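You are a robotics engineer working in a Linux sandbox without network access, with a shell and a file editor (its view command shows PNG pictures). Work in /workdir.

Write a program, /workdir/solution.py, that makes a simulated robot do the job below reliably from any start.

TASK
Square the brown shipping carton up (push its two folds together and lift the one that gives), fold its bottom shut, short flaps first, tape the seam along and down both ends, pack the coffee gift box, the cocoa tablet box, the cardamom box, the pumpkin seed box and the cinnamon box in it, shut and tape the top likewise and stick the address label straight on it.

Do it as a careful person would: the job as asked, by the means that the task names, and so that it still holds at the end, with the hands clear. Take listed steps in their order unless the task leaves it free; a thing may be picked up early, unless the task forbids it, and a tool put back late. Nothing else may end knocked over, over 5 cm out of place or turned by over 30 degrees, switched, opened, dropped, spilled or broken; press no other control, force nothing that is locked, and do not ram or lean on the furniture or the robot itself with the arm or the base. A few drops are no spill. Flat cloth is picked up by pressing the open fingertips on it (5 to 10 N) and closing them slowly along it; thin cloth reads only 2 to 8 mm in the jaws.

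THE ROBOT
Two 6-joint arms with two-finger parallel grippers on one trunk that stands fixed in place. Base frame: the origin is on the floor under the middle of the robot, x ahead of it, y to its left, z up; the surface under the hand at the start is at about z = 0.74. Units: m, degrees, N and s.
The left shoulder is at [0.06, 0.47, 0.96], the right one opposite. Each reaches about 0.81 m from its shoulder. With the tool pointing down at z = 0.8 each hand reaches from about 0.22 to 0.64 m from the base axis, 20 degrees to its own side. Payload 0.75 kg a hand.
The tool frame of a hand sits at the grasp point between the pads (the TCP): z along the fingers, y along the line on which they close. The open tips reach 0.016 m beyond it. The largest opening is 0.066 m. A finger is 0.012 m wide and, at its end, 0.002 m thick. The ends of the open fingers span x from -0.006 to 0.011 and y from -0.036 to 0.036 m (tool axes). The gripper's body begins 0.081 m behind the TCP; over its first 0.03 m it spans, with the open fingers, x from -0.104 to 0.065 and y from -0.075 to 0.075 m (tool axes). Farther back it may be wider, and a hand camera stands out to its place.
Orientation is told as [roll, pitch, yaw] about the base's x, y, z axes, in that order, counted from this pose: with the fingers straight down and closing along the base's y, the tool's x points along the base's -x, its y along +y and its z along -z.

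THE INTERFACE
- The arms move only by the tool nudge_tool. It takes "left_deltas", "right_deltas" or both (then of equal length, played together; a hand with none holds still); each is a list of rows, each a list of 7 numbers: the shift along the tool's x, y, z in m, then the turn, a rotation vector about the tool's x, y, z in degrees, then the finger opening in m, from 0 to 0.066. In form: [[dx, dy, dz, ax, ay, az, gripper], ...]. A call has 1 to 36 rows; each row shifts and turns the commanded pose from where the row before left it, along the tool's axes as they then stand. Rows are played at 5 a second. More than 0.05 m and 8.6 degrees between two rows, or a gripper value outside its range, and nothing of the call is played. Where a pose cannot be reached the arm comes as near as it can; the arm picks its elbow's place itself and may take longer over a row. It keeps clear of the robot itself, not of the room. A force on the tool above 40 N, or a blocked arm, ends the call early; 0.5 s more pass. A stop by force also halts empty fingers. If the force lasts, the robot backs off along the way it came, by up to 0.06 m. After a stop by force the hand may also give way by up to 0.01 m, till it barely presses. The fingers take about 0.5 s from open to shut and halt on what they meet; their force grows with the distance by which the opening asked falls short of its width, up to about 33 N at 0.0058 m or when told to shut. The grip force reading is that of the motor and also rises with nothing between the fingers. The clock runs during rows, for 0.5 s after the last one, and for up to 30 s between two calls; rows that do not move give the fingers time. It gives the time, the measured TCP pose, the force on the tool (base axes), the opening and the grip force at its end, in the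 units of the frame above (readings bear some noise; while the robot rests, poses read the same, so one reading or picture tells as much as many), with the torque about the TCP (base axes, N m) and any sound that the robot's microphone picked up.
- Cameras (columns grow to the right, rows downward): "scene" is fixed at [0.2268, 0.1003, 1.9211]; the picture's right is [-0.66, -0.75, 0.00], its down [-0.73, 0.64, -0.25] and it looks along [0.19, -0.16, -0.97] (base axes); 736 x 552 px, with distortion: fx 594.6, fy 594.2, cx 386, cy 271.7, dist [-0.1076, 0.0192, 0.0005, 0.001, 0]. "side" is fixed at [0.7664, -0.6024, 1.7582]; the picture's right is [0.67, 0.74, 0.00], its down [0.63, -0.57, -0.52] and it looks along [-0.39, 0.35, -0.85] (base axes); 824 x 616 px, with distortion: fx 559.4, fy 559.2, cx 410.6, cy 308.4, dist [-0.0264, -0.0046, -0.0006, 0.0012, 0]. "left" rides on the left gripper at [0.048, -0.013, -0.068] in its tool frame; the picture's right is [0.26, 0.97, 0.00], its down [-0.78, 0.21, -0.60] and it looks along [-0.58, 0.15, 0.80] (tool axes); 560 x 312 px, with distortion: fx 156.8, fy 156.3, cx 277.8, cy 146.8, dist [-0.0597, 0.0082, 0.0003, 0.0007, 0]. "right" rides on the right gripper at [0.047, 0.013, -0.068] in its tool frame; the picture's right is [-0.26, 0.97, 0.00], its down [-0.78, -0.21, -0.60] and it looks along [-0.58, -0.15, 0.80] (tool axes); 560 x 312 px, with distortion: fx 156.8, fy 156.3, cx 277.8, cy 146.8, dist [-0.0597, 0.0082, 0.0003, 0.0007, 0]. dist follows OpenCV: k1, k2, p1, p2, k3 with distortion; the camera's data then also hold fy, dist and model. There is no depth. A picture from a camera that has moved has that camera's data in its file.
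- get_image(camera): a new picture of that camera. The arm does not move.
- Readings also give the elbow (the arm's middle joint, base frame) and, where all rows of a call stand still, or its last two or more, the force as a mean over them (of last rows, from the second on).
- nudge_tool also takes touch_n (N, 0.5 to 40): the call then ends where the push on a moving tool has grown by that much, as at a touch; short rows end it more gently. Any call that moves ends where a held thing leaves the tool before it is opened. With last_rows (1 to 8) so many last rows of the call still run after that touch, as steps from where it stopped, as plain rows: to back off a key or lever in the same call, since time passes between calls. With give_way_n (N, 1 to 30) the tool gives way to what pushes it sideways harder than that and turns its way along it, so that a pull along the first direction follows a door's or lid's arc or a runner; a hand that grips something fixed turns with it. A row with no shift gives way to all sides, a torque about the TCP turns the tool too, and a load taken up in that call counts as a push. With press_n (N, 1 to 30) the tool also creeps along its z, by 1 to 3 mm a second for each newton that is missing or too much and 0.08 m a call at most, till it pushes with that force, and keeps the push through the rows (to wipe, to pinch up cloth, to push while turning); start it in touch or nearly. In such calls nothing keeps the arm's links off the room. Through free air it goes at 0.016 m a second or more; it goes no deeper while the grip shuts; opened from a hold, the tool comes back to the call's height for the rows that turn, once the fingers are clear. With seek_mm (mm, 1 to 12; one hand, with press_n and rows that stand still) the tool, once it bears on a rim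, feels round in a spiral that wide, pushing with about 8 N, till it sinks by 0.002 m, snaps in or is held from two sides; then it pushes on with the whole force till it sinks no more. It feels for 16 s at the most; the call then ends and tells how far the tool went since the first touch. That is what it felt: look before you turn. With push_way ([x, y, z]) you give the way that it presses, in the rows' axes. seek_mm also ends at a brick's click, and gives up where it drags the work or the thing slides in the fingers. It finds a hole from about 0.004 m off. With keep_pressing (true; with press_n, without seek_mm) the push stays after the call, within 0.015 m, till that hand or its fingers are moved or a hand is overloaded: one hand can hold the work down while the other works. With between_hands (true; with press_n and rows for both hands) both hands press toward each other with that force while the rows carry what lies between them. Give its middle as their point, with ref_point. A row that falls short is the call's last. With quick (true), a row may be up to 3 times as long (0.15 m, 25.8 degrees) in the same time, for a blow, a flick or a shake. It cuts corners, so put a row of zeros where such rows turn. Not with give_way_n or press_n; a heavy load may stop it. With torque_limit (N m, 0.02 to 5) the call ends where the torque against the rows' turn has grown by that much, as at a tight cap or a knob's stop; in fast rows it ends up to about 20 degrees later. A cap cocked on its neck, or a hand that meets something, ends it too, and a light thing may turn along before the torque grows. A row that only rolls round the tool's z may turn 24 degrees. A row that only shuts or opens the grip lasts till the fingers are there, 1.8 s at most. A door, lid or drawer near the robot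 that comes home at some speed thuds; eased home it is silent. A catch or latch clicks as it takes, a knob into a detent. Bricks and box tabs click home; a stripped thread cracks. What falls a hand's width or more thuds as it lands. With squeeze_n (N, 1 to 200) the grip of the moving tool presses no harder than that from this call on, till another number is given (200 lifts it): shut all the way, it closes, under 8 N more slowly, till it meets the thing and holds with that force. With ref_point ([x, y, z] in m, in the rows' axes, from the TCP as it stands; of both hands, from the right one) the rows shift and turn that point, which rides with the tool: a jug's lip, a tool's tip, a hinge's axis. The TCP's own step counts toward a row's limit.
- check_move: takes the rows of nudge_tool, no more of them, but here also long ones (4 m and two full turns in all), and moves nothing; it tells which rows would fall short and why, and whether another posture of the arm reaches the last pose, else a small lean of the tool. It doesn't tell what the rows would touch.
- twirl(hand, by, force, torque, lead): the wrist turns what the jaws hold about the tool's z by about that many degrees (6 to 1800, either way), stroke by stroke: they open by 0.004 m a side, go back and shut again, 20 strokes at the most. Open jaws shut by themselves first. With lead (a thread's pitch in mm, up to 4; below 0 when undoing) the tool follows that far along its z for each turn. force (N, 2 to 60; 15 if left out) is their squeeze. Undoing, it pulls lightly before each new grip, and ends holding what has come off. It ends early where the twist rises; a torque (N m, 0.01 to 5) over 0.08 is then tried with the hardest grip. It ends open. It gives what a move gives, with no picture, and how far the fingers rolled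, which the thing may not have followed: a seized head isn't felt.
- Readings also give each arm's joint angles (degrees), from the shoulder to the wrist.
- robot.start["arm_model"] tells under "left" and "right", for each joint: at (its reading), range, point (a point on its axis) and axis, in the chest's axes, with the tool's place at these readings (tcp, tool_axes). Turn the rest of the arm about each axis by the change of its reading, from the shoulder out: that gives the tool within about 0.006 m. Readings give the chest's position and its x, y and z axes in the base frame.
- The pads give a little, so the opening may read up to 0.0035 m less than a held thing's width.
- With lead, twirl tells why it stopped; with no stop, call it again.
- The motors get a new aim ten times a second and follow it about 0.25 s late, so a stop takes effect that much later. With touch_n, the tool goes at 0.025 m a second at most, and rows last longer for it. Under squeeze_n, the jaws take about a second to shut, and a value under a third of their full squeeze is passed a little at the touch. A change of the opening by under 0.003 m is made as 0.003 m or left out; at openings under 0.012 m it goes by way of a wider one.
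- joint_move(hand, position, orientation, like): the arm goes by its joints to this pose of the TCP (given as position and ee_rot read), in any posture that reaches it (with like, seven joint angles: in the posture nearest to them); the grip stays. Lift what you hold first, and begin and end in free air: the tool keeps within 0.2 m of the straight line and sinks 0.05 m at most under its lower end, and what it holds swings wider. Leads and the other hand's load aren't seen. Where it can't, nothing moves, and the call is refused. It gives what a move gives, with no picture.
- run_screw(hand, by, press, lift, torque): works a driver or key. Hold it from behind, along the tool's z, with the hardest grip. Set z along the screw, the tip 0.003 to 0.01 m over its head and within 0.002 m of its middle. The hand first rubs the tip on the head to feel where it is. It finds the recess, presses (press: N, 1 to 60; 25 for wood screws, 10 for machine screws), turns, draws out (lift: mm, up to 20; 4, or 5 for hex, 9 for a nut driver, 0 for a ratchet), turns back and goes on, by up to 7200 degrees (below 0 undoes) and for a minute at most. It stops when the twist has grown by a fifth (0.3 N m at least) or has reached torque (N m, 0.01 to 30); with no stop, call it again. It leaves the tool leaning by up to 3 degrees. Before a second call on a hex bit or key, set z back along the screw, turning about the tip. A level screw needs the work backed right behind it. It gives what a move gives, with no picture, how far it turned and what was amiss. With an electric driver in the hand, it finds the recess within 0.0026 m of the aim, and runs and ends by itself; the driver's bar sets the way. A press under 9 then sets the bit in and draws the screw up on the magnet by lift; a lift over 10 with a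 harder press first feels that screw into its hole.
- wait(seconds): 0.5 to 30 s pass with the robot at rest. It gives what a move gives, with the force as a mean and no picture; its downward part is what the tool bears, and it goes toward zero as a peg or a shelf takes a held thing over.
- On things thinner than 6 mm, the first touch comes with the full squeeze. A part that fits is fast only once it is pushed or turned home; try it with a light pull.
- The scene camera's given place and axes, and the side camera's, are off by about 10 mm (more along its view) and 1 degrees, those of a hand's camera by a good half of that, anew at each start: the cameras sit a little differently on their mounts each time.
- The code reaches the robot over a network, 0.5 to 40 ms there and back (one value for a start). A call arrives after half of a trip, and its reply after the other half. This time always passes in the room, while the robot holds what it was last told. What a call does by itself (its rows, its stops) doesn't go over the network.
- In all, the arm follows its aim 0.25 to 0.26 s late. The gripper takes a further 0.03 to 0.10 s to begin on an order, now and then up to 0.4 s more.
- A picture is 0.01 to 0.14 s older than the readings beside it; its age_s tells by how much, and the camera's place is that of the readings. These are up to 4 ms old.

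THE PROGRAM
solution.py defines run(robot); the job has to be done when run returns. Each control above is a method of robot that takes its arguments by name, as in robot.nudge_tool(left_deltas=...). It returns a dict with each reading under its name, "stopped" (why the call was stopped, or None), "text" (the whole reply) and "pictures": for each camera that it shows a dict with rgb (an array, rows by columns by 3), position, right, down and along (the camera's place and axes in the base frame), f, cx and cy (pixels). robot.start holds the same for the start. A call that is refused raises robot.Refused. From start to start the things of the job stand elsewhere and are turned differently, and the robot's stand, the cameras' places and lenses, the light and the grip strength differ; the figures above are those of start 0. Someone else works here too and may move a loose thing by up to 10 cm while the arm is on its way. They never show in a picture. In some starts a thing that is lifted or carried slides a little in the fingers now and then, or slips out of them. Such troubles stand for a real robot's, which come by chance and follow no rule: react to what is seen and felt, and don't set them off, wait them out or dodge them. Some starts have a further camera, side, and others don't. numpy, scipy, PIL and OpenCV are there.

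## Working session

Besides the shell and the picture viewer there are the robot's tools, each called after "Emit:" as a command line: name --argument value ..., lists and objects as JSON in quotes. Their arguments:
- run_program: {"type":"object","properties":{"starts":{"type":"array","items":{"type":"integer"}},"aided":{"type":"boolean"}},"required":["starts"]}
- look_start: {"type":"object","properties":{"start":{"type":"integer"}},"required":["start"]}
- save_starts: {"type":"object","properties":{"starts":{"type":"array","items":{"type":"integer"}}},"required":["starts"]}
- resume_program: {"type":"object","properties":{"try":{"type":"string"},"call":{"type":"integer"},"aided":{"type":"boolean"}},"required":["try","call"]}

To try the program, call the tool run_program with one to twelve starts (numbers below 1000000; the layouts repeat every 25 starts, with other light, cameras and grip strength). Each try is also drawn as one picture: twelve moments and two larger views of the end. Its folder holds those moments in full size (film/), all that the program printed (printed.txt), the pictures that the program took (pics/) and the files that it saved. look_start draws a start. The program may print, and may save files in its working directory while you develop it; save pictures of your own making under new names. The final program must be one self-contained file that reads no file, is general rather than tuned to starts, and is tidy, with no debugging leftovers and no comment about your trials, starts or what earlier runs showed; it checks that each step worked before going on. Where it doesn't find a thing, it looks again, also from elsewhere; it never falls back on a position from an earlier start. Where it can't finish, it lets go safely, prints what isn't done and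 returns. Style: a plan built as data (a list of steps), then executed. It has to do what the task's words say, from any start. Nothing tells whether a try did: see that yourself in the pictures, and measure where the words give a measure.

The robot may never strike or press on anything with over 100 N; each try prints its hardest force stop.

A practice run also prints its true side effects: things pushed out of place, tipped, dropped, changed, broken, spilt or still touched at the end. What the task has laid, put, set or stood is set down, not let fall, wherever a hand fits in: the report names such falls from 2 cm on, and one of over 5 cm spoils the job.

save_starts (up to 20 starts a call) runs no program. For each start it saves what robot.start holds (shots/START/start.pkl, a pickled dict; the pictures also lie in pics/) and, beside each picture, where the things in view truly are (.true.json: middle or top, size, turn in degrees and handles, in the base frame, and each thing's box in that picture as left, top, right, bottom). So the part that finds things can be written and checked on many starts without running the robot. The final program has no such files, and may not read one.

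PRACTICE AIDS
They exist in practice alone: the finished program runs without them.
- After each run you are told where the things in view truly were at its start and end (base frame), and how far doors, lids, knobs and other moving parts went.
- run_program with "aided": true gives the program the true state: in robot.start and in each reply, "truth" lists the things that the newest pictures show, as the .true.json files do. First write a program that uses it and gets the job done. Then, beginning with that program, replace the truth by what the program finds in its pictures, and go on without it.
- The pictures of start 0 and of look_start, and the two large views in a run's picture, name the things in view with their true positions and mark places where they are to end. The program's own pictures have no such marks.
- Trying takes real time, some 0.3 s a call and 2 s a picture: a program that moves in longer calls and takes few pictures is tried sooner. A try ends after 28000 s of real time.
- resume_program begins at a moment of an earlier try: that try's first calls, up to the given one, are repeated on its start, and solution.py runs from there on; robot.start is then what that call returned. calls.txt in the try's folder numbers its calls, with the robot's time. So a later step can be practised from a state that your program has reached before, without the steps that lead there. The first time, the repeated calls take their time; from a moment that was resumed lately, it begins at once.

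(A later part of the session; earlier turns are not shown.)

```bash
cd /workdir && cat src/c_sight.py src/d_things.py
```

```text
# --------------------------------------------------------------------------- pictures

WORK_AREA = grid(np.arange(0.3, 0.72, 0.01), np.arange(-0.65, 0.65, 0.01), [TABLE])


def covers(blocks, eye, rays):
    """Whether each ray from the eye meets any of the blocks."""
    hit = np.zeros(len(rays), bool)
    for centre, inverse in zip(blocks[:, 0], np.linalg.inv(blocks[:, 1:])):
        start, way = ((eye - centre) @ inverse)[:, None], inverse.T @ rays.T + 1e-12
        one, other = (-1 - start) / way, (1 - start) / way
        hit |= np.maximum(np.minimum(one, other).max(0), 0) < np.maximum(one, other).min(0)
    return hit


class View:
    """One picture, its camera, and its colours told relative to the blue of the table."""

    def __init__(self, picture, arm, guesses):
        self.rgb = picture["rgb"].astype(np.float32)
        self.focal = vec(picture["f"], picture.get("fy", picture["f"]))
        self.centre = vec(picture["cx"], picture["cy"])
        self.dist = vec(*picture.get("dist", [0] * 5))
        self.given = Pose(vec(*picture["position"]), np.array([picture["right"], picture["down"], picture["along"]]).T)
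        self.arm, self.guesses = arm, guesses
        if arm:
            self.told, self.q, self.gap = arm.told, arm.q, arm.gap
            self.given = Pose((self.given.p - arm.told.p) @ arm.told.R, arm.told.R.T @ self.given.R)
        self.state = self.tool = self.eye = self.axes = self.colours = None
        self.shades = {}
        self.place()

    def place(self):
        """Put the camera where the guesses have it: the first moves it on its mount, the last with its hand."""
        state = np.concatenate([guess.value for guess in self.guesses])
        if not np.array_equal(state, self.state):
            self.state, self.eye, self.axes = state, self.given.p + state[:3], rotation(state[3:6]) @ self.given.R
            if self.arm:
                p, R, _ = self.arm.corrected(self.told, self.q)
                self.tool = Pose(p + state[-6:-3], rotation(state[-3:]) @ R)
                self.eye, self.axes = self.tool.p + self.tool.R @ self.eye, self.tool.R @ self.axes

    def project(self, points):
        local = (points - self.eye) @ self.axes
        x, y = np.clip(local[..., :2] / np.maximum(local[..., 2:], 1e-3), -3.5, 3.5).T
        k1, k2, p1, p2, k3 = self.dist
        r = x * x + y * y
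        radial = 1 + r * (k1 + r * (k2 + r * k3))
        return np.array([x * radial + 2 * p1 * x * y + p2 * (r + 2 * x * x),
                         y * radial + p1 * (r + 2 * y * y) + 2 * p2 * x * y]).T * self.focal + self.centre

    def rays(self, pixels):
        ideal = ((np.asarray(pixels, float) - self.centre) / self.focal).reshape(-1, 1, 2)
        plain = cv2.undistortPointsIter(ideal, np.eye(3), self.dist, None, None, (cv2.TERM_CRITERIA_COUNT, 20, 0))
        return np.insert(plain[:, 0], 2, 1, axis=1) @ self.axes.T

    def sample(self, image, pixels):
        """The image's values at pixels, given as an array of rows of points."""
        return np.concatenate([cv2.remap(image, np.float32(pixels[at:at + 30000]), None, cv2.INTER_LINEAR)
                               for at in range(0, len(pixels), 30000)])

    def hide(self, blocks):
        """Note which pixels the blocks stand before."""
        height, width = self.rgb.shape[:2]
        pixels = grid(np.arange(2, height, 4), np.arange(2, width, 4))[:, ::-1]
        covered = covers(blocks, self.eye, self.rays(pixels)).reshape(len(range(2, height, 4)), -1)
        clear = cv2.resize(np.float32(~covered), (width, height))
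        clear[[0, -1]] = clear[:, [0, -1]] = 0
        self.shades["clear"] = cv2.erode(np.float32(clear > 0.5), np.ones((7, 7)))

    def shows(self, points):
        ahead = (points - self.eye) @ self.axes[:, 2] > 0.02
        return ahead & (self.sample(self.shades["clear"], self.project(points)[:, None])[:, 0] > 0.5)

    def balance(self, table=None):
        """Tell each pixel's log red and log blue over green and its light relative to the table's; returns these."""
        logs = np.log(cv2.GaussianBlur(self.rgb, (0, 0), 0.7) + 8)
        colours = np.dstack([logs[..., 0] - logs[..., 1], logs[..., 2] - logs[..., 1], logs.mean(2)])
        shown = WORK_AREA[self.shows(WORK_AREA)]
        if len(shown) > 100:
            seen = self.sample(colours, self.project(shown)[:, None])[:, 0]
            seen = seen[seen[:, 2] > np.percentile(seen[:, 2], 90) - 0.8]
            blueness = seen[:, 1] - seen[:, 0]
            if table is None:
                table = np.median(seen[blueness > np.percentile(blueness, 85) - 0.15], axis=0)
            alike = seen[np.linalg.norm(seen[:, :2] - table[:2], axis=1) < 0.12]
            if len(alike) > 30:
                table = vec(*table[:2], np.median(alike[:, 2]))
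        self.colours = np.float32(colours - table)
        return table

    def shade(self, name):
        """How much each pixel is of the named colour, from 0 to 1."""
        if name not in self.shades:
            self.shades[name] = 1 - self.shade(name[4:]) if name.startswith("not ") \
                else np.float32(COLOURS[name](*self.colours.transpose(2, 0, 1)))
        return self.shades[name]


COLOURS = {
    "table": lambda red, blue, light: (ramp(np.abs(red - blue + 0.04 + 0.05 * light), 0.2, 0.13) * ramp(np.abs(red + blue), 0.17, 0.09)
                                       * ramp(light, -1.4, -1.1)),
    "card": lambda red, blue, light: (ramp(red - blue, 0.3, 0.45) * ramp(red - blue, 1.6, 1.35) * ramp(red, -0.05, 0.05)
                                      * ramp(blue + 0.6 * red, 0.05, -0.05) * ramp(light, -1.5, -1.2)),
    "red": lambda red, blue, light: ramp(red + 0.6 * blue, 0.35, 0.55),
    "tape": lambda red, blue, light: ramp(red - blue, 0.85, 1.15),
    "dark": lambda red, blue, light: ramp(light, -0.55, -0.85),
    "white": lambda red, blue, light: ramp(light, -0.25, 0.05) * ramp(red - blue, 0.06, 0.12) * ramp(red - blue, 0.62, 0.5),
}


class Shape(Guess):
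    """A thing made of blocks, which follow from some numbers; the first three are x, y and yaw."""

    def __init__(self, build, colours, value, spread):
        super().__init__(value, spread)
        self.build, self.colours, self.built = build, colours, (None, None)

    @property
    def blocks(self):
        if self.built[0] != tuple(self.value):
            self.built = tuple(self.value), self.build(*self.value)
        return self.built[1]

    @property
    def centre(self):
        return flat(self.value)

    @property
    def yaw(self):
        return self.value[2]

    def outline(self, view, spacing=0.008):
        """A function that gives points along its outline in the view; their tangents, and the way outward."""
        blocks, index, local, along = self.blocks, [], [], []
        for number, lengths in enumerate(np.linalg.norm(blocks[:, 1:], axis=2)):
            for axis, count in enumerate((2 * lengths / spacing).astype(int)):
                for corner in ((1, 1), (1, -1), (-1, 1), (-1, -1)):
                    local += [(1, *corner[:axis], (2 * k + 1) / count - 1, *corner[axis:]) for k in range(count)]
                index += [number] * 4 * count
                along += [axis + 1] * 4 * count
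        index, local = np.array(index), np.array(local)
        points, tangents = np.einsum("nk,nkd->nd", local, blocks[index]), blocks[index, along]
        rays = points - view.eye
        aside = np.cross(rays, tangents)
        aside /= np.linalg.norm(aside, axis=1)[:, None]
        hair = aside * np.linalg.norm(rays, axis=1)[:, None] * 0.4 / view.focal[0]
        this, that = covers(blocks, view.eye, rays + hair), covers(blocks, view.eye, rays - hair)
        keep = (this != that) & view.shows(points)
        index, local = index[keep], local[keep]
        return (lambda: np.einsum("nk,nkd->nd", local, self.blocks[index]), tangents[keep],
                np.where(this[:, None], -aside, aside)[keep])


class Fingers:
    """The outline of the open fingers in their own hand's camera, the nearer finger first."""
    colours = ("dark", "not dark")
    CORNERS = np.array([[(0.0143, 0.0415, -0.009), (0.0084, 0.0325, TIP), (-0.0028, 0.033, TIP), (-0.017, 0.0368, -0.024)],
                        [(0.0155, -0.0352, -0.009), (0.008, -0.0325, TIP), (-0.0024, -0.033, TIP), (-0.0016, -0.0267, -0.024)]])

    def outline(self, view):
        corners, steps = self.CORNERS * (1, view.arm.sign, 1), np.r_[0:0.9:12j, 1.25:1.75:4j, 2.08:2.99:14j]
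        tangents = np.diff(corners, axis=1)[:, steps.astype(int)]
        points = corners[:, steps.astype(int)] + tangents * (steps % 1)[:, None]
        outward = points - corners.mean(1, keepdims=True)
        return (lambda: view.tool.p + points.reshape(-1, 3) @ view.tool.R.T,
                tangents.reshape(-1, 3) @ view.tool.R.T, outward.reshape(-1, 3) @ view.tool.R.T)


class Sighting:
    """The places where a view shows the edges of a shape, looked for within reach pixels of its outline."""

    def __init__(self, view, shape, reach):
        view.place()
        self.view, self.shape = view, shape
        self.points, tangents, outward = shape.outline(view)
        self.found = np.zeros(len(tangents), bool)
        self.normals = self.places = np.zeros((0, 2))
        if len(tangents):
            pixels, ahead, beside = (view.project(self.points() + 0.002 * way) for way in (0, tangents, outward))
            normals = (ahead - pixels)[:, ::-1] * (1, -1)
            normals *= (np.sign((normals * (beside - pixels)).sum(1)) / (np.linalg.norm(normals, axis=1) + 1e-12))[:, None]
            self.look_along(pixels, normals, reach)

    def look_along(self, pixels, normals, reach):
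        view, offsets = self.view, np.arange(-reach - 5, reach + 5.1, 0.5)
        lines = pixels[:, None] + offsets[:, None] * normals[:, None]
        inside, outside = (ndimage.uniform_filter1d(view.sample(view.shade(name), lines), 5, axis=1)
                           for name in self.shape.colours)
        merit = inside[:, 5:-15] * outside[:, 16:-4] * (1 - 0.5 * outside[:, 5:-15])
        best = np.argmax(merit * (1 - 0.25 * np.abs(offsets[10:-10]) / reach)
                         + 0.1 * (outside[:, 12:-8] - outside[:, 8:-12]), axis=1)
        places = pixels + offsets[best + 10, None] * normals
        for _ in range(2):
            profile = view.sample(view.rgb, places[:, None] + np.arange(-3, 3.1, 0.5)[:, None] * normals[:, None])
            profile -= profile[:, -2:].mean(1, keepdims=True)
            contrast = profile[:, :2].mean(1)
            share = np.einsum("nkc,nc->nk", profile, contrast) / ((contrast ** 2).sum(1)[:, None] + 1)
            places += (0.5 * np.clip(share, 0, 1).sum(1, keepdims=True) - 3.25) * normals
        self.found = (merit[np.arange(len(best)), best] > 0.45) & (np.linalg.norm(contrast, axis=1) > 12)
        self.normals, self.places = normals[self.found], places[self.found]

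    def misses(self):
        """By how many pixels the outline lies outside the edges found for it."""
        self.view.place()
        return ((self.view.project(self.points()[self.found]) - self.places) * self.normals).sum(1)


def fit(pairs, guesses, reaches):
    """Adjust the guesses till, for each pair of view and shape, the outline lies on the edges; returns the sightings."""
    columns = [(guess, k) for guess in guesses for k in np.flatnonzero(guess.spread)]
    spread = vec(*(guess.spread[k] for guess, k in columns))
    for reach in reaches:
        sightings = [Sighting(view, shape, reach) for view, shape in pairs]
        for scale in (reach / 3, reach / 6):
            misses = [sighting.misses() for sighting in sightings]
            slopes = [np.zeros((len(part), len(columns))) for part in misses]
            for column, (guess, k) in enumerate(columns):
                guess.value[k] += 0.01 * guess.spread[k]
                for sighting, part, slope in zip(sightings, misses, slopes):
                    if len(part) and (guess is sighting.shape or guess in sighting.view.guesses):
                        slope[:, column] = (sighting.misses() - part) / 0.01
                guess.value[k] -= 0.01 * guess.spread[k]
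            misses, slopes = np.concatenate(misses), np.vstack(slopes)
            drift, step = vec(*(guess.value[k] - guess.prior[k] for guess, k in columns)) / spread, 0 * spread
            for _ in range(5):
                weighted = slopes.T / (1 + ((misses + slopes @ step) / max(scale, 0.5)) ** 2) / max(reach / 4, 1) ** 2
                step = -np.linalg.solve(weighted @ slopes + np.eye(len(columns)), weighted @ misses + drift)
            for (guess, k), change in zip(columns, step * spread):
                guess.value[k] += change
    return sightings


def match(sightings):
    """The share of the outline in sight that lies on edges."""
    return sum((np.abs(s.misses()) < 1.2).sum() for s in sightings) / (sum(len(s.found) for s in sightings) + 4)


def laid(points, places):
    """For each place (x, y, yaw) the points turned and shifted to it."""
    spots = (points[:, 0] + 1j * points[:, 1]) * np.exp(1j * np.radians(places[:, 2:])) + places[:, :1] + 1j * places[:, 1:2]
    return np.dstack([spots.real, spots.imag, np.broadcast_to(points[:, 2], spots.shape)])


def evidence(view, name, points):
    """How much the view has the colour at rows of points, on average for each row; hidden points count as a third."""
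    clear = view.shades["clear"]
    return view.sample(view.shade(name) * clear + (1 - clear) / 3 - 1 / 3, view.project(points)).mean(1) + 1 / 3


def likelihoods(view, shape, places, grain):
    """For each place, how well the colours on both sides of the shape's outline suit its standing there."""
    shown, view.shades["clear"] = view.shades["clear"], np.ones_like(view.shades["clear"])
    points, _, outward = shape.outline(view)
    view.shades["clear"] = shown
    every = max(len(outward) // 40, 1)
    return sum(evidence(view, name, laid(((points() + way * grain * outward - shape.centre) @ rot_z(shape.yaw))[::every], places))
               for name, way in zip(shape.colours, (-1, 1))) / 2


class Eyes:
    """Takes pictures and keeps what is known of the cameras."""

    def __init__(self, rig):
        self.rig = rig
        self.scene = Guess([0] * 6, [0.008, 0.008, 0.012, 0.7, 0.7, 0.7])
        self.tables = {}  # the table's colour in each camera

    def look(self, camera="scene"):
        return self.view(camera, self.rig.call("get_image", camera=camera)["pictures"][camera])

    def view(self, camera, picture):
        own = self.rig.arms.get(camera)
        slack = Guess([0] * 6, [0.0007] * 3 + [0.12] * 3)
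        view = View(picture, own, [own.mount, own.offsets, own.seat, slack] if own else [self.scene])
        view.hide(np.vstack([arm.blocks(arm.q, arm.gap)[np.r_[:6, 11] if arm is own else slice(None)]
                             for arm in self.rig.arms.values()]))
        self.tables[camera] = view.balance(self.tables.get(camera))
        return view


# --------------------------------------------------------------------------- the things of the job

LENGTH, WIDTH, FLAP, SHEET = 0.24, 0.17, 0.085, 0.0035  # the carton
LONG_HINGE, SHORT_HINGE = 0.051, 0.047  # from the middle of its walls
ON_FLAPS = TABLE + LONG_HINGE + FLAP  # the level of that middle, as the carton stands
ON_END = TABLE + (LENGTH + SHEET) / 2
ON_BOTTOM = TABLE + LONG_HINGE + SHEET / 2
Box = namedtuple("Box", "size colour")  # the colour is the mean of its top
BOXES = {"coffee gift box": Box((0.1, 0.054, 0.04), (-0.1, -0.33, -0.08)),
         "cardamom box": Box((0.07, 0.046, 0.03), (-0.18, -0.16, 0.07)),
         "pumpkin seed box": Box((0.075, 0.048, 0.032), (0.12, -0.47, 0.28)),
         "cinnamon box": Box((0.09, 0.04, 0.028), (0.42, -0.42, 0.11)),
         "cocoa tablet box": Box((0.095, 0.052, 0.036), (0.37, -0.3, -0.17))}
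LOOSE = (0.03, 0.03, 10)  # how far a thing may be off the place where it is looked for


def carton_blocks(opening, bottom_flaps=(0,) * 4, top_flaps=(0,) * 4):
    """Walls and flaps about the front wall's middle: x toward the top, y along that wall and z toward the back wall."""
    side = vec(0, -cos(opening), sin(opening))
    walls = ((0 * Y, Y, LENGTH, LONG_HINGE), (WIDTH * side, -Y, LENGTH, LONG_HINGE),
             ((WIDTH * side - LENGTH * Y) / 2, -side, WIDTH, SHORT_HINGE),
             ((WIDTH * side + LENGTH * Y) / 2, side, WIDTH, SHORT_HINGE))
    blocks = []
    for (middle, along, length, hinge), *angles in zip(walls, bottom_flaps, top_flaps):
        inward = vec(0, -along[2], along[1])
        blocks.append([middle, hinge * X, length / 2 * along, SHEET / 2 * inward])
        for way, angle in zip((-X, X), angles):
            out, face = way * cos(angle) + inward * sin(angle), inward * cos(angle) - way * sin(angle)
            blocks.append([middle + hinge * way + FLAP / 2 * out, FLAP / 2 * out, (length / 2 - 0.002) * along,
                           SHEET / 2 * face])
    return np.array(blocks)


def lying_carton(x, y, yaw, opening):
    return placed(carton_blocks(opening), vec(x, y, TABLE + SHEET / 2), rot_z(yaw))


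def standing_carton(level, x, y, yaw, opening, *upper_flaps):
    """The carton with the middle of its walls at that level."""
    along, across = heading(yaw), heading(yaw - 90)
    front = vec(x, y, level) - WIDTH / 2 * heading(yaw + opening - 180)
    axes = np.column_stack([-along, -Z, across] if level == ON_END else [-Z, along, across])
    return placed(carton_blocks(opening, upper_flaps, (90 if level == ON_BOTTOM else 0,) * 4), front, axes)


class Site(namedtuple("Site", "centre yaw level opening", defaults=(90,))):
    """Where the carton stands; 'along' runs with its seam and 'across' toward its back wall."""
    along = property(lambda self: heading(self.yaw))
    across = property(lambda self: heading(self.yaw + self.opening - 180))

    def at(self, along, across, up):
        return self.centre + along * self.along + across * self.across + (self.level + up) * Z

    def shape(self, flaps, doubt=(0.02, 0.02, 6, 3, 4, 4, 4, 4)):
        """The carton there, with its upper flaps (front, back, right, left) folded in by these angles."""
        return Shape(partial(standing_carton, self.level), ("card", "not card"),
                     (*self.centre[:2], self.yaw, self.opening, *flaps), doubt)


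def clearance(blocks, obstacles, shifts=np.zeros((1, 3))):
    """For each shift of the blocks, how far they keep from the obstacles that stand as high; negative if they overlap."""
    ways = np.array([heading(yaw) for yaw in range(0, 360, 10)] + [-Z]).T
    own, other = (way * part[:, 0] @ ways + np.abs(part[:, 1:] @ ways).sum(1) for way, part in ((1, blocks), (-1, obstacles)))
    return -(own[:, None] + other + (shifts @ ways)[:, None, None]).min(3).max((1, 2))


def disc_blocks(centre, radius, half_height):
    return [block(centre, rot_z(turn), (radius * cos(11.25), radius * sin(11.25), half_height))
            for turn in np.arange(0, 180, 22.5)]


# The tape gun about the middle of its handle: x toward the roller, z along the roll's axis.
GUN_REDS = np.array([span((-0.062, -0.01, -0.0135), (0.062, 0.01, 0.0135)), *disc_blocks(vec(0.1245, 0.024, 0.023), 0.0385, 0.001)])
GUN_TAPE = np.array([span((0.17, -0.044, -0.024), (0.246, -0.012, 0.024)), *disc_blocks(vec(0.1245, 0.024, 0), 0.054, 0.024)])
GUN_BULK = np.array([GUN_REDS[0], span((0.07, -0.028, -0.029), (0.178, 0.076, 0.029)), span((0.178, -0.04, -0.029), (0.242, 0.01, 0.029))])
GUN_LEVEL = TABLE + 0.029


def lying_gun(x, y, yaw, blocks=GUN_REDS):
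    return placed(blocks, vec(x, y, GUN_LEVEL), rot_z(yaw))


def lying_box(size, x, y, yaw):
    return block(vec(x, y, TABLE + size[2] / 2), rot_z(yaw), vec(*size) / 2)[None]


def lying_label(x, y, yaw, z=0.815):
    return block(vec(x, y, z), rot_z(yaw), (0.057, 0.038, 0.0002))[None]


def standing_feeder(x, y, yaw):
    return placed([span((-0.085, -0.06, 0), (0.033, 0.06, 0.075))], vec(x, y, TABLE), rot_z(yaw))


def put(shape, place):
    shape.value[:len(place)] = shape.prior[:len(place)] = place


def search(view, shape, spots, yaws, grain, colour=None):
    """Put the shape at that one of the spots and yaws which suits the view best, and fit it there."""
    if len(spots):
        places = np.c_[np.repeat(spots[:, :2], len(yaws), axis=0), np.tile(yaws, len(spots))]
        scores = likelihoods(view, shape, places, grain)
        if colour:
            top = shape.blocks[0]
            face = grid(*[np.linspace(-0.85, 0.85, 9)] * 2) @ top[1:3] @ rot_z(shape.yaw) + (top[0, 2] + top[3, 2]) * Z
            mean = view.sample(view.colours, view.project(laid(face, places))).mean(1)
            scores -= 0.02 * np.minimum((((mean - colour) / (0.07, 0.07, 0.2)) ** 2).sum(1), 40)
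        put(shape, places[np.argmax(scores)])
    return match(fit([(view, shape)], [shape], (8, 4, 3)))


def spots_of(view, colour, z, taken, near_edge, step=0.008):
    """Points at the height z over the table, round which the view has the colour and none of the blocks taken."""
    spots = grid(np.arange(near_edge + 0.01, 0.78, step), np.arange(-0.7, 0.7, step), [z])
    spots = spots[evidence(view, colour, spots[:, None] + grid([-0.007, 0, 0.007], [-0.007, 0, 0.007], [0])) > 0.7]
    spots = spots[evidence(view, "table", spots[:, None] + [0.1 * heading(yaw) for yaw in range(0, 360, 20)]) > 0.25]
    return spots[~covers(np.vstack(taken), view.eye, spots - view.eye)]


def table_edge(view):
    """The x at which the table begins."""
    xs = np.arange(0.4, 0.18, -0.002)
    blue = view.sample(view.shade("table"), view.project(grid(xs, np.arange(-0.55, 0.55, 0.02), [TABLE]).reshape(len(xs), -1, 3)))
    return xs[np.argmax(np.append(blue.mean(1)[:-1] < 0.15, True))]
```

```bash
cd /workdir && cat src/e_job.py src/f_square.py src/g_fold.py
```

```text
# --------------------------------------------------------------------------- the job and its survey

SURVEY = ((0, 35, 75, 55, 80, 115), (-5, 10, 120, 65, 80, -30), (50, 45, 45, 0, 95, 15),
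          (45, 0, 130, 25, 10, -20), (80, 55, 30, -45, 105, -100), (80, 5, 125, -65, 55, -75))
FOUND = 0.55  # this share of a thing's outline has to match


class Job:
    """The robot and what is known of the things."""

    def __init__(self, robot):
        self.rig = Rig(robot)
        self.eyes = Eyes(self.rig)
        self.near_edge = None
        self.site = None  # of the carton, once it stands
        self.gun_pose = None  # in which the gun was taken, while it is held
        self.carton = Shape(lying_carton, ("card", "table"), (0.45, 0, 0, 2), LOOSE + (0,))
        self.loose = {"tape gun": Shape(lying_gun, ("red", "not red"), (0.45, 0, 0), LOOSE),
                      "address label": Shape(lying_label, ("white", "not white"), (0.45, 0, 0), LOOSE),
                      **{name: Shape(partial(lying_box, box.size), ("not table", "table"), (0.45, 0, 0), LOOSE)
                         for name, box in BOXES.items()}}  # what lies on the table

    def obstacles(self, names):
        """The blocks that those loose things take up; the label stands for its feeder."""
        bulk = {"address label": standing_feeder, "tape gun": partial(lying_gun, blocks=GUN_BULK)}
        return np.vstack([np.zeros((0, 4, 3))] + [bulk.get(name, self.loose[name].build)(*self.loose[name].value) for name in names])

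    def room_for(self, site, left=None, right=None):
        """The nearest site to that one where the carton, and hands in those poses, are in reach and clear of the loose things."""
        hands = [(arm, pose) for arm, pose in zip(self.rig.arms.values(), (left, right)) if pose]
        blocks = np.vstack([site.shape((0,) * 4).blocks] + [placed(hand_blocks(pose.gap), pose.p, pose.R) for _, pose in hands])
        shifts = grid(np.arange(-0.08, 0.035, 0.01), np.arange(-0.08, 0.145, 0.01), [0])
        shifts = shifts[site.centre[0] + shifts[:, 0] > self.near_edge + 0.075]
        strain = vec(*(sum(max(arm.reach(shifted(pose, shift)) - REACH, 0) for arm, pose in hands) for shift in shifts))
        room = np.minimum(clearance(blocks, self.obstacles(self.loose), shifts), 0.015)
        return site._replace(centre=site.centre + shifts[np.argmin(np.linalg.norm(shifts * (1.5, 1, 1), axis=1) + 3 * strain - 10 * room)])

    def inspect(self, expected):
        """Look at the carton from above and from both hands, and fit its expected shape to what they show."""
        self.rig.swing(*(Pose(vec(0.29, -0.02 - 0.33 * arm.sign, 1.09), rot_z(68 * arm.sign) @ DOWN, OPEN)
                         for arm in self.rig.arms.values()))
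        views = [self.eyes.look(camera) for camera in ("scene", *SIDES)]
        near = np.arange(-0.12, 0.125, 0.01)
        search(views[0], expected, grid(near, near) + expected.value[:2], expected.yaw + np.arange(-32, 33, 4), 0.01)
        sightings = fit([(view, expected) for view in views], [expected, *(view.guesses[-1] for view in views[1:])], (10, 5, 3))
        report(self, expected, views, sightings)
        require(match(sightings) > 0.4, "the carton does not look as it should")
        self.carton = expected
        return expected.value

    def inspect_at(self, site, flaps, *doubt):
        """Inspect the standing carton; returns the angles of its upper flaps."""
        x, y, yaw, opening, *flaps = self.inspect(site.shape(flaps, *doubt))
        self.site = Site(vec(x, y, 0), yaw, site.level, opening)
        return vec(*flaps)

    def glance(self, flaps=(90,) * 4):
        """Follow up from above where the standing carton has slid to; returns the view."""
        view, shape = self.eyes.look(), self.site.shape(flaps, (0.02, 0.02, 5, 1, 0, 0, 0, 0))
        sightings = fit([(view, shape)], [shape], (16, 8, 3))
        report(self, shape, [view], sightings)
        require(match(sightings) > 0.4, "the carton is not where it was")
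        self.site, self.carton = Site(shape.centre, shape.yaw, self.site.level, shape.value[3]), shape
        return view

    def spot(self, view, name, known):
        """Look for a loose thing all over the table, but where the carton and the known things are; returns its match."""
        shape, taken = self.loose[name], [self.carton.blocks, self.obstacles(known)]
        if name in BOXES:
            spots = spots_of(view, "not table", TABLE + BOXES[name].size[2], taken, self.near_edge)
            return search(view, shape, spots, np.arange(0, 180, 12), 0.006, BOXES[name].colour)
        if name == "tape gun":
            return search(view, shape, spots_of(view, "red", 0.78, taken, self.near_edge), np.arange(0, 360, 8), 0.008)
        return search(view, shape, spots_of(view, "white", 0.815, taken, self.near_edge), np.arange(90, 270, 8), 0.006)

    def update(self, view):
        """Follow up the loose things, the clearest first; returns the names of those that the view does not show."""
        before = {name: shape.value.copy() for name, shape in self.loose.items()}
        known = [name for name, shape in self.loose.items() if match(fit([(view, shape)], [shape], (5, 3))) > FOUND]
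        for least in (0.8, 0.65, FOUND):
            for name in self.loose:
                if name not in known and self.spot(view, name, known) > least:
                    known.append(name)
        for name, shape in self.loose.items():
            put(shape, shape.value if name in known else before[name])
        return [name for name in self.loose if name not in known]

    def hover_over(self, name, arm, grasp, height):
        """Bring the hand over a loose thing, wherever it has been put meanwhile; returns the pose in which to take it."""
        shape, move = self.loose[name], partial(self.rig.swing_one, arm)
        for _ in range(5):
            aimed, before = grasp(shape), shape.value.copy()
            move([backed(aimed, 0.12), backed(aimed, height)])
            self.rig.settle(arm.side)
            view = self.eyes.look(arm.side)
            sightings = fit([(view, shape)], [shape], (14, 7, 3))
            seen(self, name, view, sightings)
            if match(sightings) < 0.4:
                put(shape, before)
                move([backed(aimed, 0.12), PARKED])
                self.update(self.eyes.look())
            elif norm(grasp(shape).p - aimed.p) < 0.015 and norm(rotvec(grasp(shape).R.T @ aimed.R)) < 15:
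                put(shape, shape.value)
                return grasp(shape)
        raise Trouble(f"the {name} is not to be found")


def survey(job):
    """Find the things and, from pictures of them in many postures, the faults of the arms and cameras."""
    rig, eyes = job.rig, job.eyes
    for _ in range(3):
        rig.swing(PARKED, PARKED)
        before = eyes.look()
        job.near_edge = table_edge(before)
        spots = grid(np.arange(0.3, 0.62, 0.015), np.arange(-0.2, 0.3, 0.015))
        if search(before, job.carton, spots, np.arange(-44, 45, 4), 0.012) < 0.4:
            continue
        missing = job.update(before)
        views = []
        for side in SIDES:
            for q in SURVEY:
                rig.swing(**{side: Posture(q)})
                views.append(eyes.look(side))
            rig.swing(**{side: PARKED})
        after = eyes.look()
        marks = [job.carton] + [shape for name, shape in job.loose.items() if name not in missing]
        marks = [shape for shape in marks
                 if match([Sighting(after, shape, 3)]) > 0.8 * match([Sighting(before, shape, 3)])]
        if job.carton in marks and calibrate(job, views, after, marks):
            job.near_edge = table_edge(after)
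            job.update(after)
            return
    raise Trouble("the flat carton is not to be seen clearly")


def calibrate(job, views, scene, marks):
    arms, fingers = job.rig.arms.values(), [(view, Fingers()) for view in views]
    fit(fingers, [arm.mount for arm in arms], (22, 12, 5))
    guesses = [job.eyes.scene, *marks, *(guess for arm in arms for guess in (arm.offsets, arm.seat))]
    fit([(view, job.carton) for view in views] + [(scene, shape) for shape in marks], guesses, (36, 20, 10))
    guesses += [arm.mount for arm in arms] + [view.guesses[-1] for view in views]
    sightings = fit([(view, shape) for view in views + [scene] for shape in marks] + fingers, guesses, (6, 3))
    return all(match([s for s in sightings if s.view.arm is arm and s.shape is job.carton]) > 0.5 for arm in arms)


# --------------------------------------------------------------------------- squaring the carton up

def open_carton(job):
    """Push the folds of the flat carton together and lift the right one, so that the creases give."""
    rig = job.rig
    rig.swing(PARKED, PARKED)
    origin, axes = job.carton.centre, rot_z(job.carton.yaw)
    shift = np.clip(origin[1] + 0.06, 0.02, 0.15)  # lets both hands reach when the walls stand
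    outward = max(0.335 - (origin + axes @ vec(-0.1, -0.076, 0))[0], 0)  # leaves room for a hand at the near flaps

    def hand(way, y, z, lean, x):
        return tips_at(origin + axes @ vec(x - 0.015, way * y, TABLE + z),
                       axes @ aim(vec(0, -way * sin(lean), -cos(lean)), x=way * Y), 0.04)

    def at_folds(left_out, left_z, right_out, right_z, lean=15):
        return hand(1, LENGTH / 2 + left_out, left_z, lean, 0), hand(-1, LENGTH / 2 + WIDTH + right_out, right_z, lean, 0)

    def opened(angle, x, slack=0):
        slid, share = shift * ramp(angle, 30, 90), ramp(angle, 35, 85)
        return (hand(1, LENGTH / 2 - 0.06 * share * cos(angle) + slack - slid, 0.06 * share * sin(angle), 15 + 23 * share, x),
                hand(-1, LENGTH / 2 + WIDTH * cos(angle) + 0.002 + slid, WIDTH * sin(angle) - 0.02 * share, 15 + 13 * share, x))

    def squeezed(angle, force):
        left, right = at_folds(0.001, 0, 0.001 - WIDTH * (1 - cos(angle)), 0.001 + WIDTH * sin(angle))
        push = force * unit(right.p - left.p)
        return rig.left.pushing(left, push), rig.right.pushing(right, -push)

    rig.swing(*at_folds(-0.01, 0.12, -0.01, 0.12, 5))
    rig.move(*at_folds(-0.005, 0.03, -0.005, 0.035, 5))
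    rig.settle()
    rig.follow([at_folds(0, 0.018, 0, 0.022, 5), at_folds(0.017, 0.015, 0.017, 0.018, 5), at_folds(0.017, -0.001, 0.017, -0.002, 5)],
               step=0.005)
    for force in (21, 27, 32):
        rig.follow([squeezed(0, 4), squeezed(0, force)], step=0.005, rest=2)
        forces('push')
        apart = norm(rig.left.tips - rig.right.tips)
        rig.follow([squeezed(8, force), squeezed(16, force), squeezed(23, 0.7 * force)], step=0.003)
        forces('lift')
        angles('lift %.4f' % (apart - norm(rig.left.tips - rig.right.tips)))
        if norm(rig.left.tips - rig.right.tips) < apart - 0.0035 or DRY:
            break
        rig.move(*squeezed(0, 8), step=0.005)
    else:
        raise Trouble("the carton's creases do not give")
    for angle in (30, 40, 50, 60, 70, 80, 86):
        rig.move(*opened(angle, outward * ramp(angle, 35, 85)), step=0.008, rest=0)
        forces(angle); angles(angle)
    rig.follow([opened(angle, outward, 0.02) for angle in (76, 65, 50, 35)], step=0.012)
    angles('back')
    rig.back_off(0.15)
    *_, opening = job.inspect(Shape(lying_carton, ("card", "table"), (*(origin + outward * axes[:, 0])[:2], job.carton.yaw, 24),
                                    LOOSE + (12,)))
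    require(opening > 15, "the carton has stayed flat")


def stand_carton_up(job):
    """Take the carton by its upper bottom flap and stand it on its top flaps."""
    rig, (_, _, yaw, opening) = job.rig, job.carton.value
    origin, axes = job.carton.centre + TABLE * Z, rot_z(yaw)
    site = Site(vec(0.41, -0.04, 0), 105, ON_FLAPS, opening)
    edge, grip = (LONG_HINGE + FLAP) * X, vec(-0.101, -0.095, SHEET + WIDTH * sin(opening))

    def raised(angle, pitch, gap=0):
        return Pose(origin + axes @ (edge + rot_y(angle) @ (grip - edge)), axes @ rot_y(pitch) @ aim(heading(32), y=-Z), gap)

    def carried(angle, lift):
        """The flap gives under the carton's weight, so the fingers turn ahead of it."""
        pose, share = raised(angle, angle + 7), ramp(angle, 24, 80)
        foot, turn = origin + axes @ edge, rot_z((site.yaw - 90 - yaw) * share)
        shift = site.at(0, -WIDTH / 2, -edge[0]) - foot
        return Pose(foot + shift * share + turn @ (pose.p - foot) + lift * Z, turn @ pose.R, 0)

    site, ready = job.room_for(site, right=carried(90, 0.02)), backed(raised(0, 45, OPEN), 0.06)
    rig.swing(right=[shifted(ready, 0.08 * Z), ready])
    rig.settle("right")
    rig.move(right=[raised(0, 45, OPEN), raised(8, 40, 0.05), raised(16, 34, 0.03), raised(24, 32)], step=0.012, rest=4)
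    angles('pinch %.4f'%rig.right.gap)
    require(0.001 < rig.right.gap < 0.006, "the flap is not between the fingers")
    rig.move(right=[carried(55, 0.02), carried(72, 0.04), carried(90, 0.04)], step=0.015, turn=4, rest=3, by_joints=True)
    angles('hang')
    rig.move(right=carried(90, -0.003), step=0.006)
    angles('up')
    rig.grip(right=0.03)
    angles('down')
    rig.move(right=backed(rig.right.goal, 0.09))
    job.inspect_at(site._replace(opening=28), (0,) * 4, (0.02, 0.02, 6, 8, 4, 4, 4, 4))


def pinching_short_flaps(site, up, gap):
    return [Pose(site.at(way * LENGTH / 2, way * 0.01, up), aim(site.across * sin(tilt) - Z * cos(tilt), x=-site.across), gap)
            for way, tilt in ((1, 12), (-1, 18))]


def pinch_flaps(rig, pinching):
    """Bring both hands down over two standing flaps and close them."""
    rig.swing(*(backed(pose, 0.07) for pose in pinching(0.113, 0.04)))
    rig.settle()
    rig.move(*pinching(0.113, 0.04), step=0.012)
    rig.grip(left=0, right=0)
    require(all(0.001 < arm.gap < 0.006 for arm in rig.arms.values()), "a flap is not between the fingers")


def set_down(rig, pinching):
    rig.move(*pinching(0.106, 0), step=0.005)
    rig.grip(left=0.03, right=0.03)
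    rig.back_off(0.07)


def square_carton(job):
    """Hold the carton by its short flaps and bend it past square, as it springs back."""
    rig = job.rig
    pinch_flaps(rig, partial(pinching_short_flaps, job.site))
    square = job.room_for(Site(vec(0.41, -0.015, 0), 92, ON_FLAPS))
    past = job.room_for(Site(square.centre, 88, ON_FLAPS, 143))
    stages = [vec(*site.centre, site.yaw, site.opening) for site in (job.site, square, past, square)]
    for one, other in zip(stages, stages[1:]):
        rig.follow([pinching_short_flaps(Site(v[:3], v[3], ON_FLAPS, v[4]), 0.128, 0) for v in np.linspace(one, other, 5)],
                   step=0.012, turn=5)
        angles('stage')
    set_down(rig, partial(pinching_short_flaps, square))
    job.inspect_at(square._replace(opening=86), (0,) * 4, (0.02, 0.02, 6, 10, 4, 4, 4, 4))
    require(abs(job.site.opening - 90) < 12, "the carton is not square")


# --------------------------------------------------------------------------- folding flaps

WORK_SITE = Site(vec(0.42, -0.03, 0), 157, ON_FLAPS)


def on_flap(hinge, outward, angle, radius, off):
    """A point so far off the outer face of a flap that is folded in by that angle."""
    return hinge + radius * (Z * cos(angle) - outward * sin(angle)) + (off + SHEET / 2) * (outward * cos(angle) + Z * sin(angle))


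def on_short_flap(site, way, angle, radius, pitch, off=0, across=0, gap=0):
    """Fingertips on the short flap at the left hand's end (way 1) or at the right hand's (way -1)."""
    point = on_flap(site.at(way * LENGTH / 2, across, SHORT_HINGE), way * site.along, angle, radius,
                    off + 0.005 * abs(sin(pitch - angle)))
    return tips_at(point, pointing(yaw_of(-way * site.along), pitch, -1), gap)


def come_down_to(rig, poses, height=0.06):
    rig.swing(*(pose and shifted(pose, height * Z) for pose in poses))
    rig.move(*poses)
    rig.settle(*(side for side, pose in zip(SIDES, poses) if pose))


def fold_bottom_short_flaps(job):
    """Fold both short flaps in, and then far down into the carton so that they stay level."""
    rig, site = job.rig, job.site

    def astride(angle, off=0):
        """One finger stays outside the front flap and so keeps the carton square."""
        return [on_short_flap(site, way, angle, 0.065, 70, off, -WIDTH / 2, 0.03) for way in (1, -1)]

    def midway(angle, radius, pitch, off=0):
        return [on_short_flap(site, way, angle, radius, pitch, off) for way in (1, -1)]

    come_down_to(rig, astride(0, 0.025))
    rig.follow([astride(angle) for angle in (0, 15, 30, 45, 60, 75, 88)], step=0.006)
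    angles('in')
    rig.follow([astride(angle) for angle in (70, 50, 30, 15)], step=0.012)
    rig.back_off(0.07)
    angles('out')
    come_down_to(rig, midway(30, 0.06, 68, 0.012))
    stroke = [midway(*stage) for stage in ((50, 0.06, 72), (70, 0.06, 78), (90, 0.055, 82), (110, 0.05, 86),
                                           (140, 0.045, 92), (160, 0.045, 98), (175, 0.045, 103), (190, 0.045, 104))]
    rig.follow(stroke, step=0.007)
    angles('deep')
    rig.follow(stroke[4::-1], step=0.012)
    rig.back_off(0.08)
    flaps = job.inspect_at(site._replace(opening=90), (0, 0, 90, 90))


def pinching_long_flaps(site, up, gap):
    return [Pose(site.at(way * along, way * WIDTH / 2, up), aim(-Z * cos(tilt) - site.along * sin(tilt), x=way * site.along), gap)
            for way, along, tilt in ((1, 0.042, 30), (-1, 0.03, 0))]


def move_carton(job, site, flaps):
    """Carry the carton by its long flaps to the site, unless it stands there."""
    rig, start, end = job.rig, job.site, job.room_for(site)
    if norm(end.centre - start.centre) < 0.012 and abs(end.yaw - start.yaw) < 4:
        return
    pinch_flaps(rig, partial(pinching_long_flaps, start))
    rig.follow([pinching_long_flaps(Site(v[:3], v[3], site.level), 0.129, 0)
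                for v in np.linspace((*start.centre, start.yaw), (*end.centre, end.yaw), 6)], step=0.012, turn=5)
    set_down(rig, partial(pinching_long_flaps, end))
    job.inspect_at(end, flaps)
    require(abs(job.site.yaw - end.yaw) < 8, "the carton has not turned")


def leaning(site, back, out):
    """The left hand's axes, with its wrist by these angles toward the robot's end of the seam and toward the back wall."""
    return aim(-Z - tan(back) * site.along - tan(out) * site.across, y=site.across)


def on_long_flaps(site, angle, along, off=0):
    """The left fingertips on the back flap, so far along the seam, and the right ones on the middle of the front flap."""
    back, front = (on_flap(site.at(at, way * WIDTH / 2, LONG_HINGE), way * site.across, angle, 0.06, off + 0.003)
                   for way, at in ((1, along), (-1, 0)))
    return (tips_at(back, leaning(site, 35, np.interp(angle, (0, 45, 90), (28, 22, 10))), 0),
            tips_at(front, pointing(site.yaw - 90, 56), 0))


def on_seam(site, up, along=0, across=0, gap=0.05, back=48, out=0):
    """The left fingertips on both sides of the seam."""
    return tips_at(site.at(along, across, LONG_HINGE + up), leaning(site, back, out), gap)


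def fold_long_flaps(job, along=0, held=0):
    """Fold both long flaps down, and leave the left hand holding them; it may hold the back one at some angle already."""
    rig, site = job.rig, job.site
    back, front = on_long_flaps(site, 0, along, 0.018)
    come_down_to(rig, (None if held else back, front))
    rig.follow([(on_long_flaps(site, max(angle, held), along)[0], on_long_flaps(site, angle, along)[1])
                for angle in (0, 15, 30, 45, 60, 75, 90, 100)], step=0.006)
    angles('long')
    aside, along = tips_at(site.at(along / 2 - 0.035, -0.045, LONG_HINGE - 0.015), pointing(site.yaw - 90, 56), 0), max(along, 0.03)
    rig.move(on_seam(site, -0.015, along, 0.02, 0, 40, 10), aside, step=0.006)
    rig.move(left=on_seam(site, -0.005, along, 0, 0.05, 44, 10), step=0.006, rest=3)
    rig.move(left=on_seam(site, -0.022, along), step=0.006)
    rig.move(right=backed(aside, 0.12), step=0.015)
    rig.move(left=on_seam(site, -0.027, along), step=0.006)
    log('tips',mm(rig.left.tips-site.at(along,0,LONG_HINGE)))
    require(rig.left.tips[2] < site.level + LONG_HINGE + 0.012, "the long flaps do not lie flat")
```

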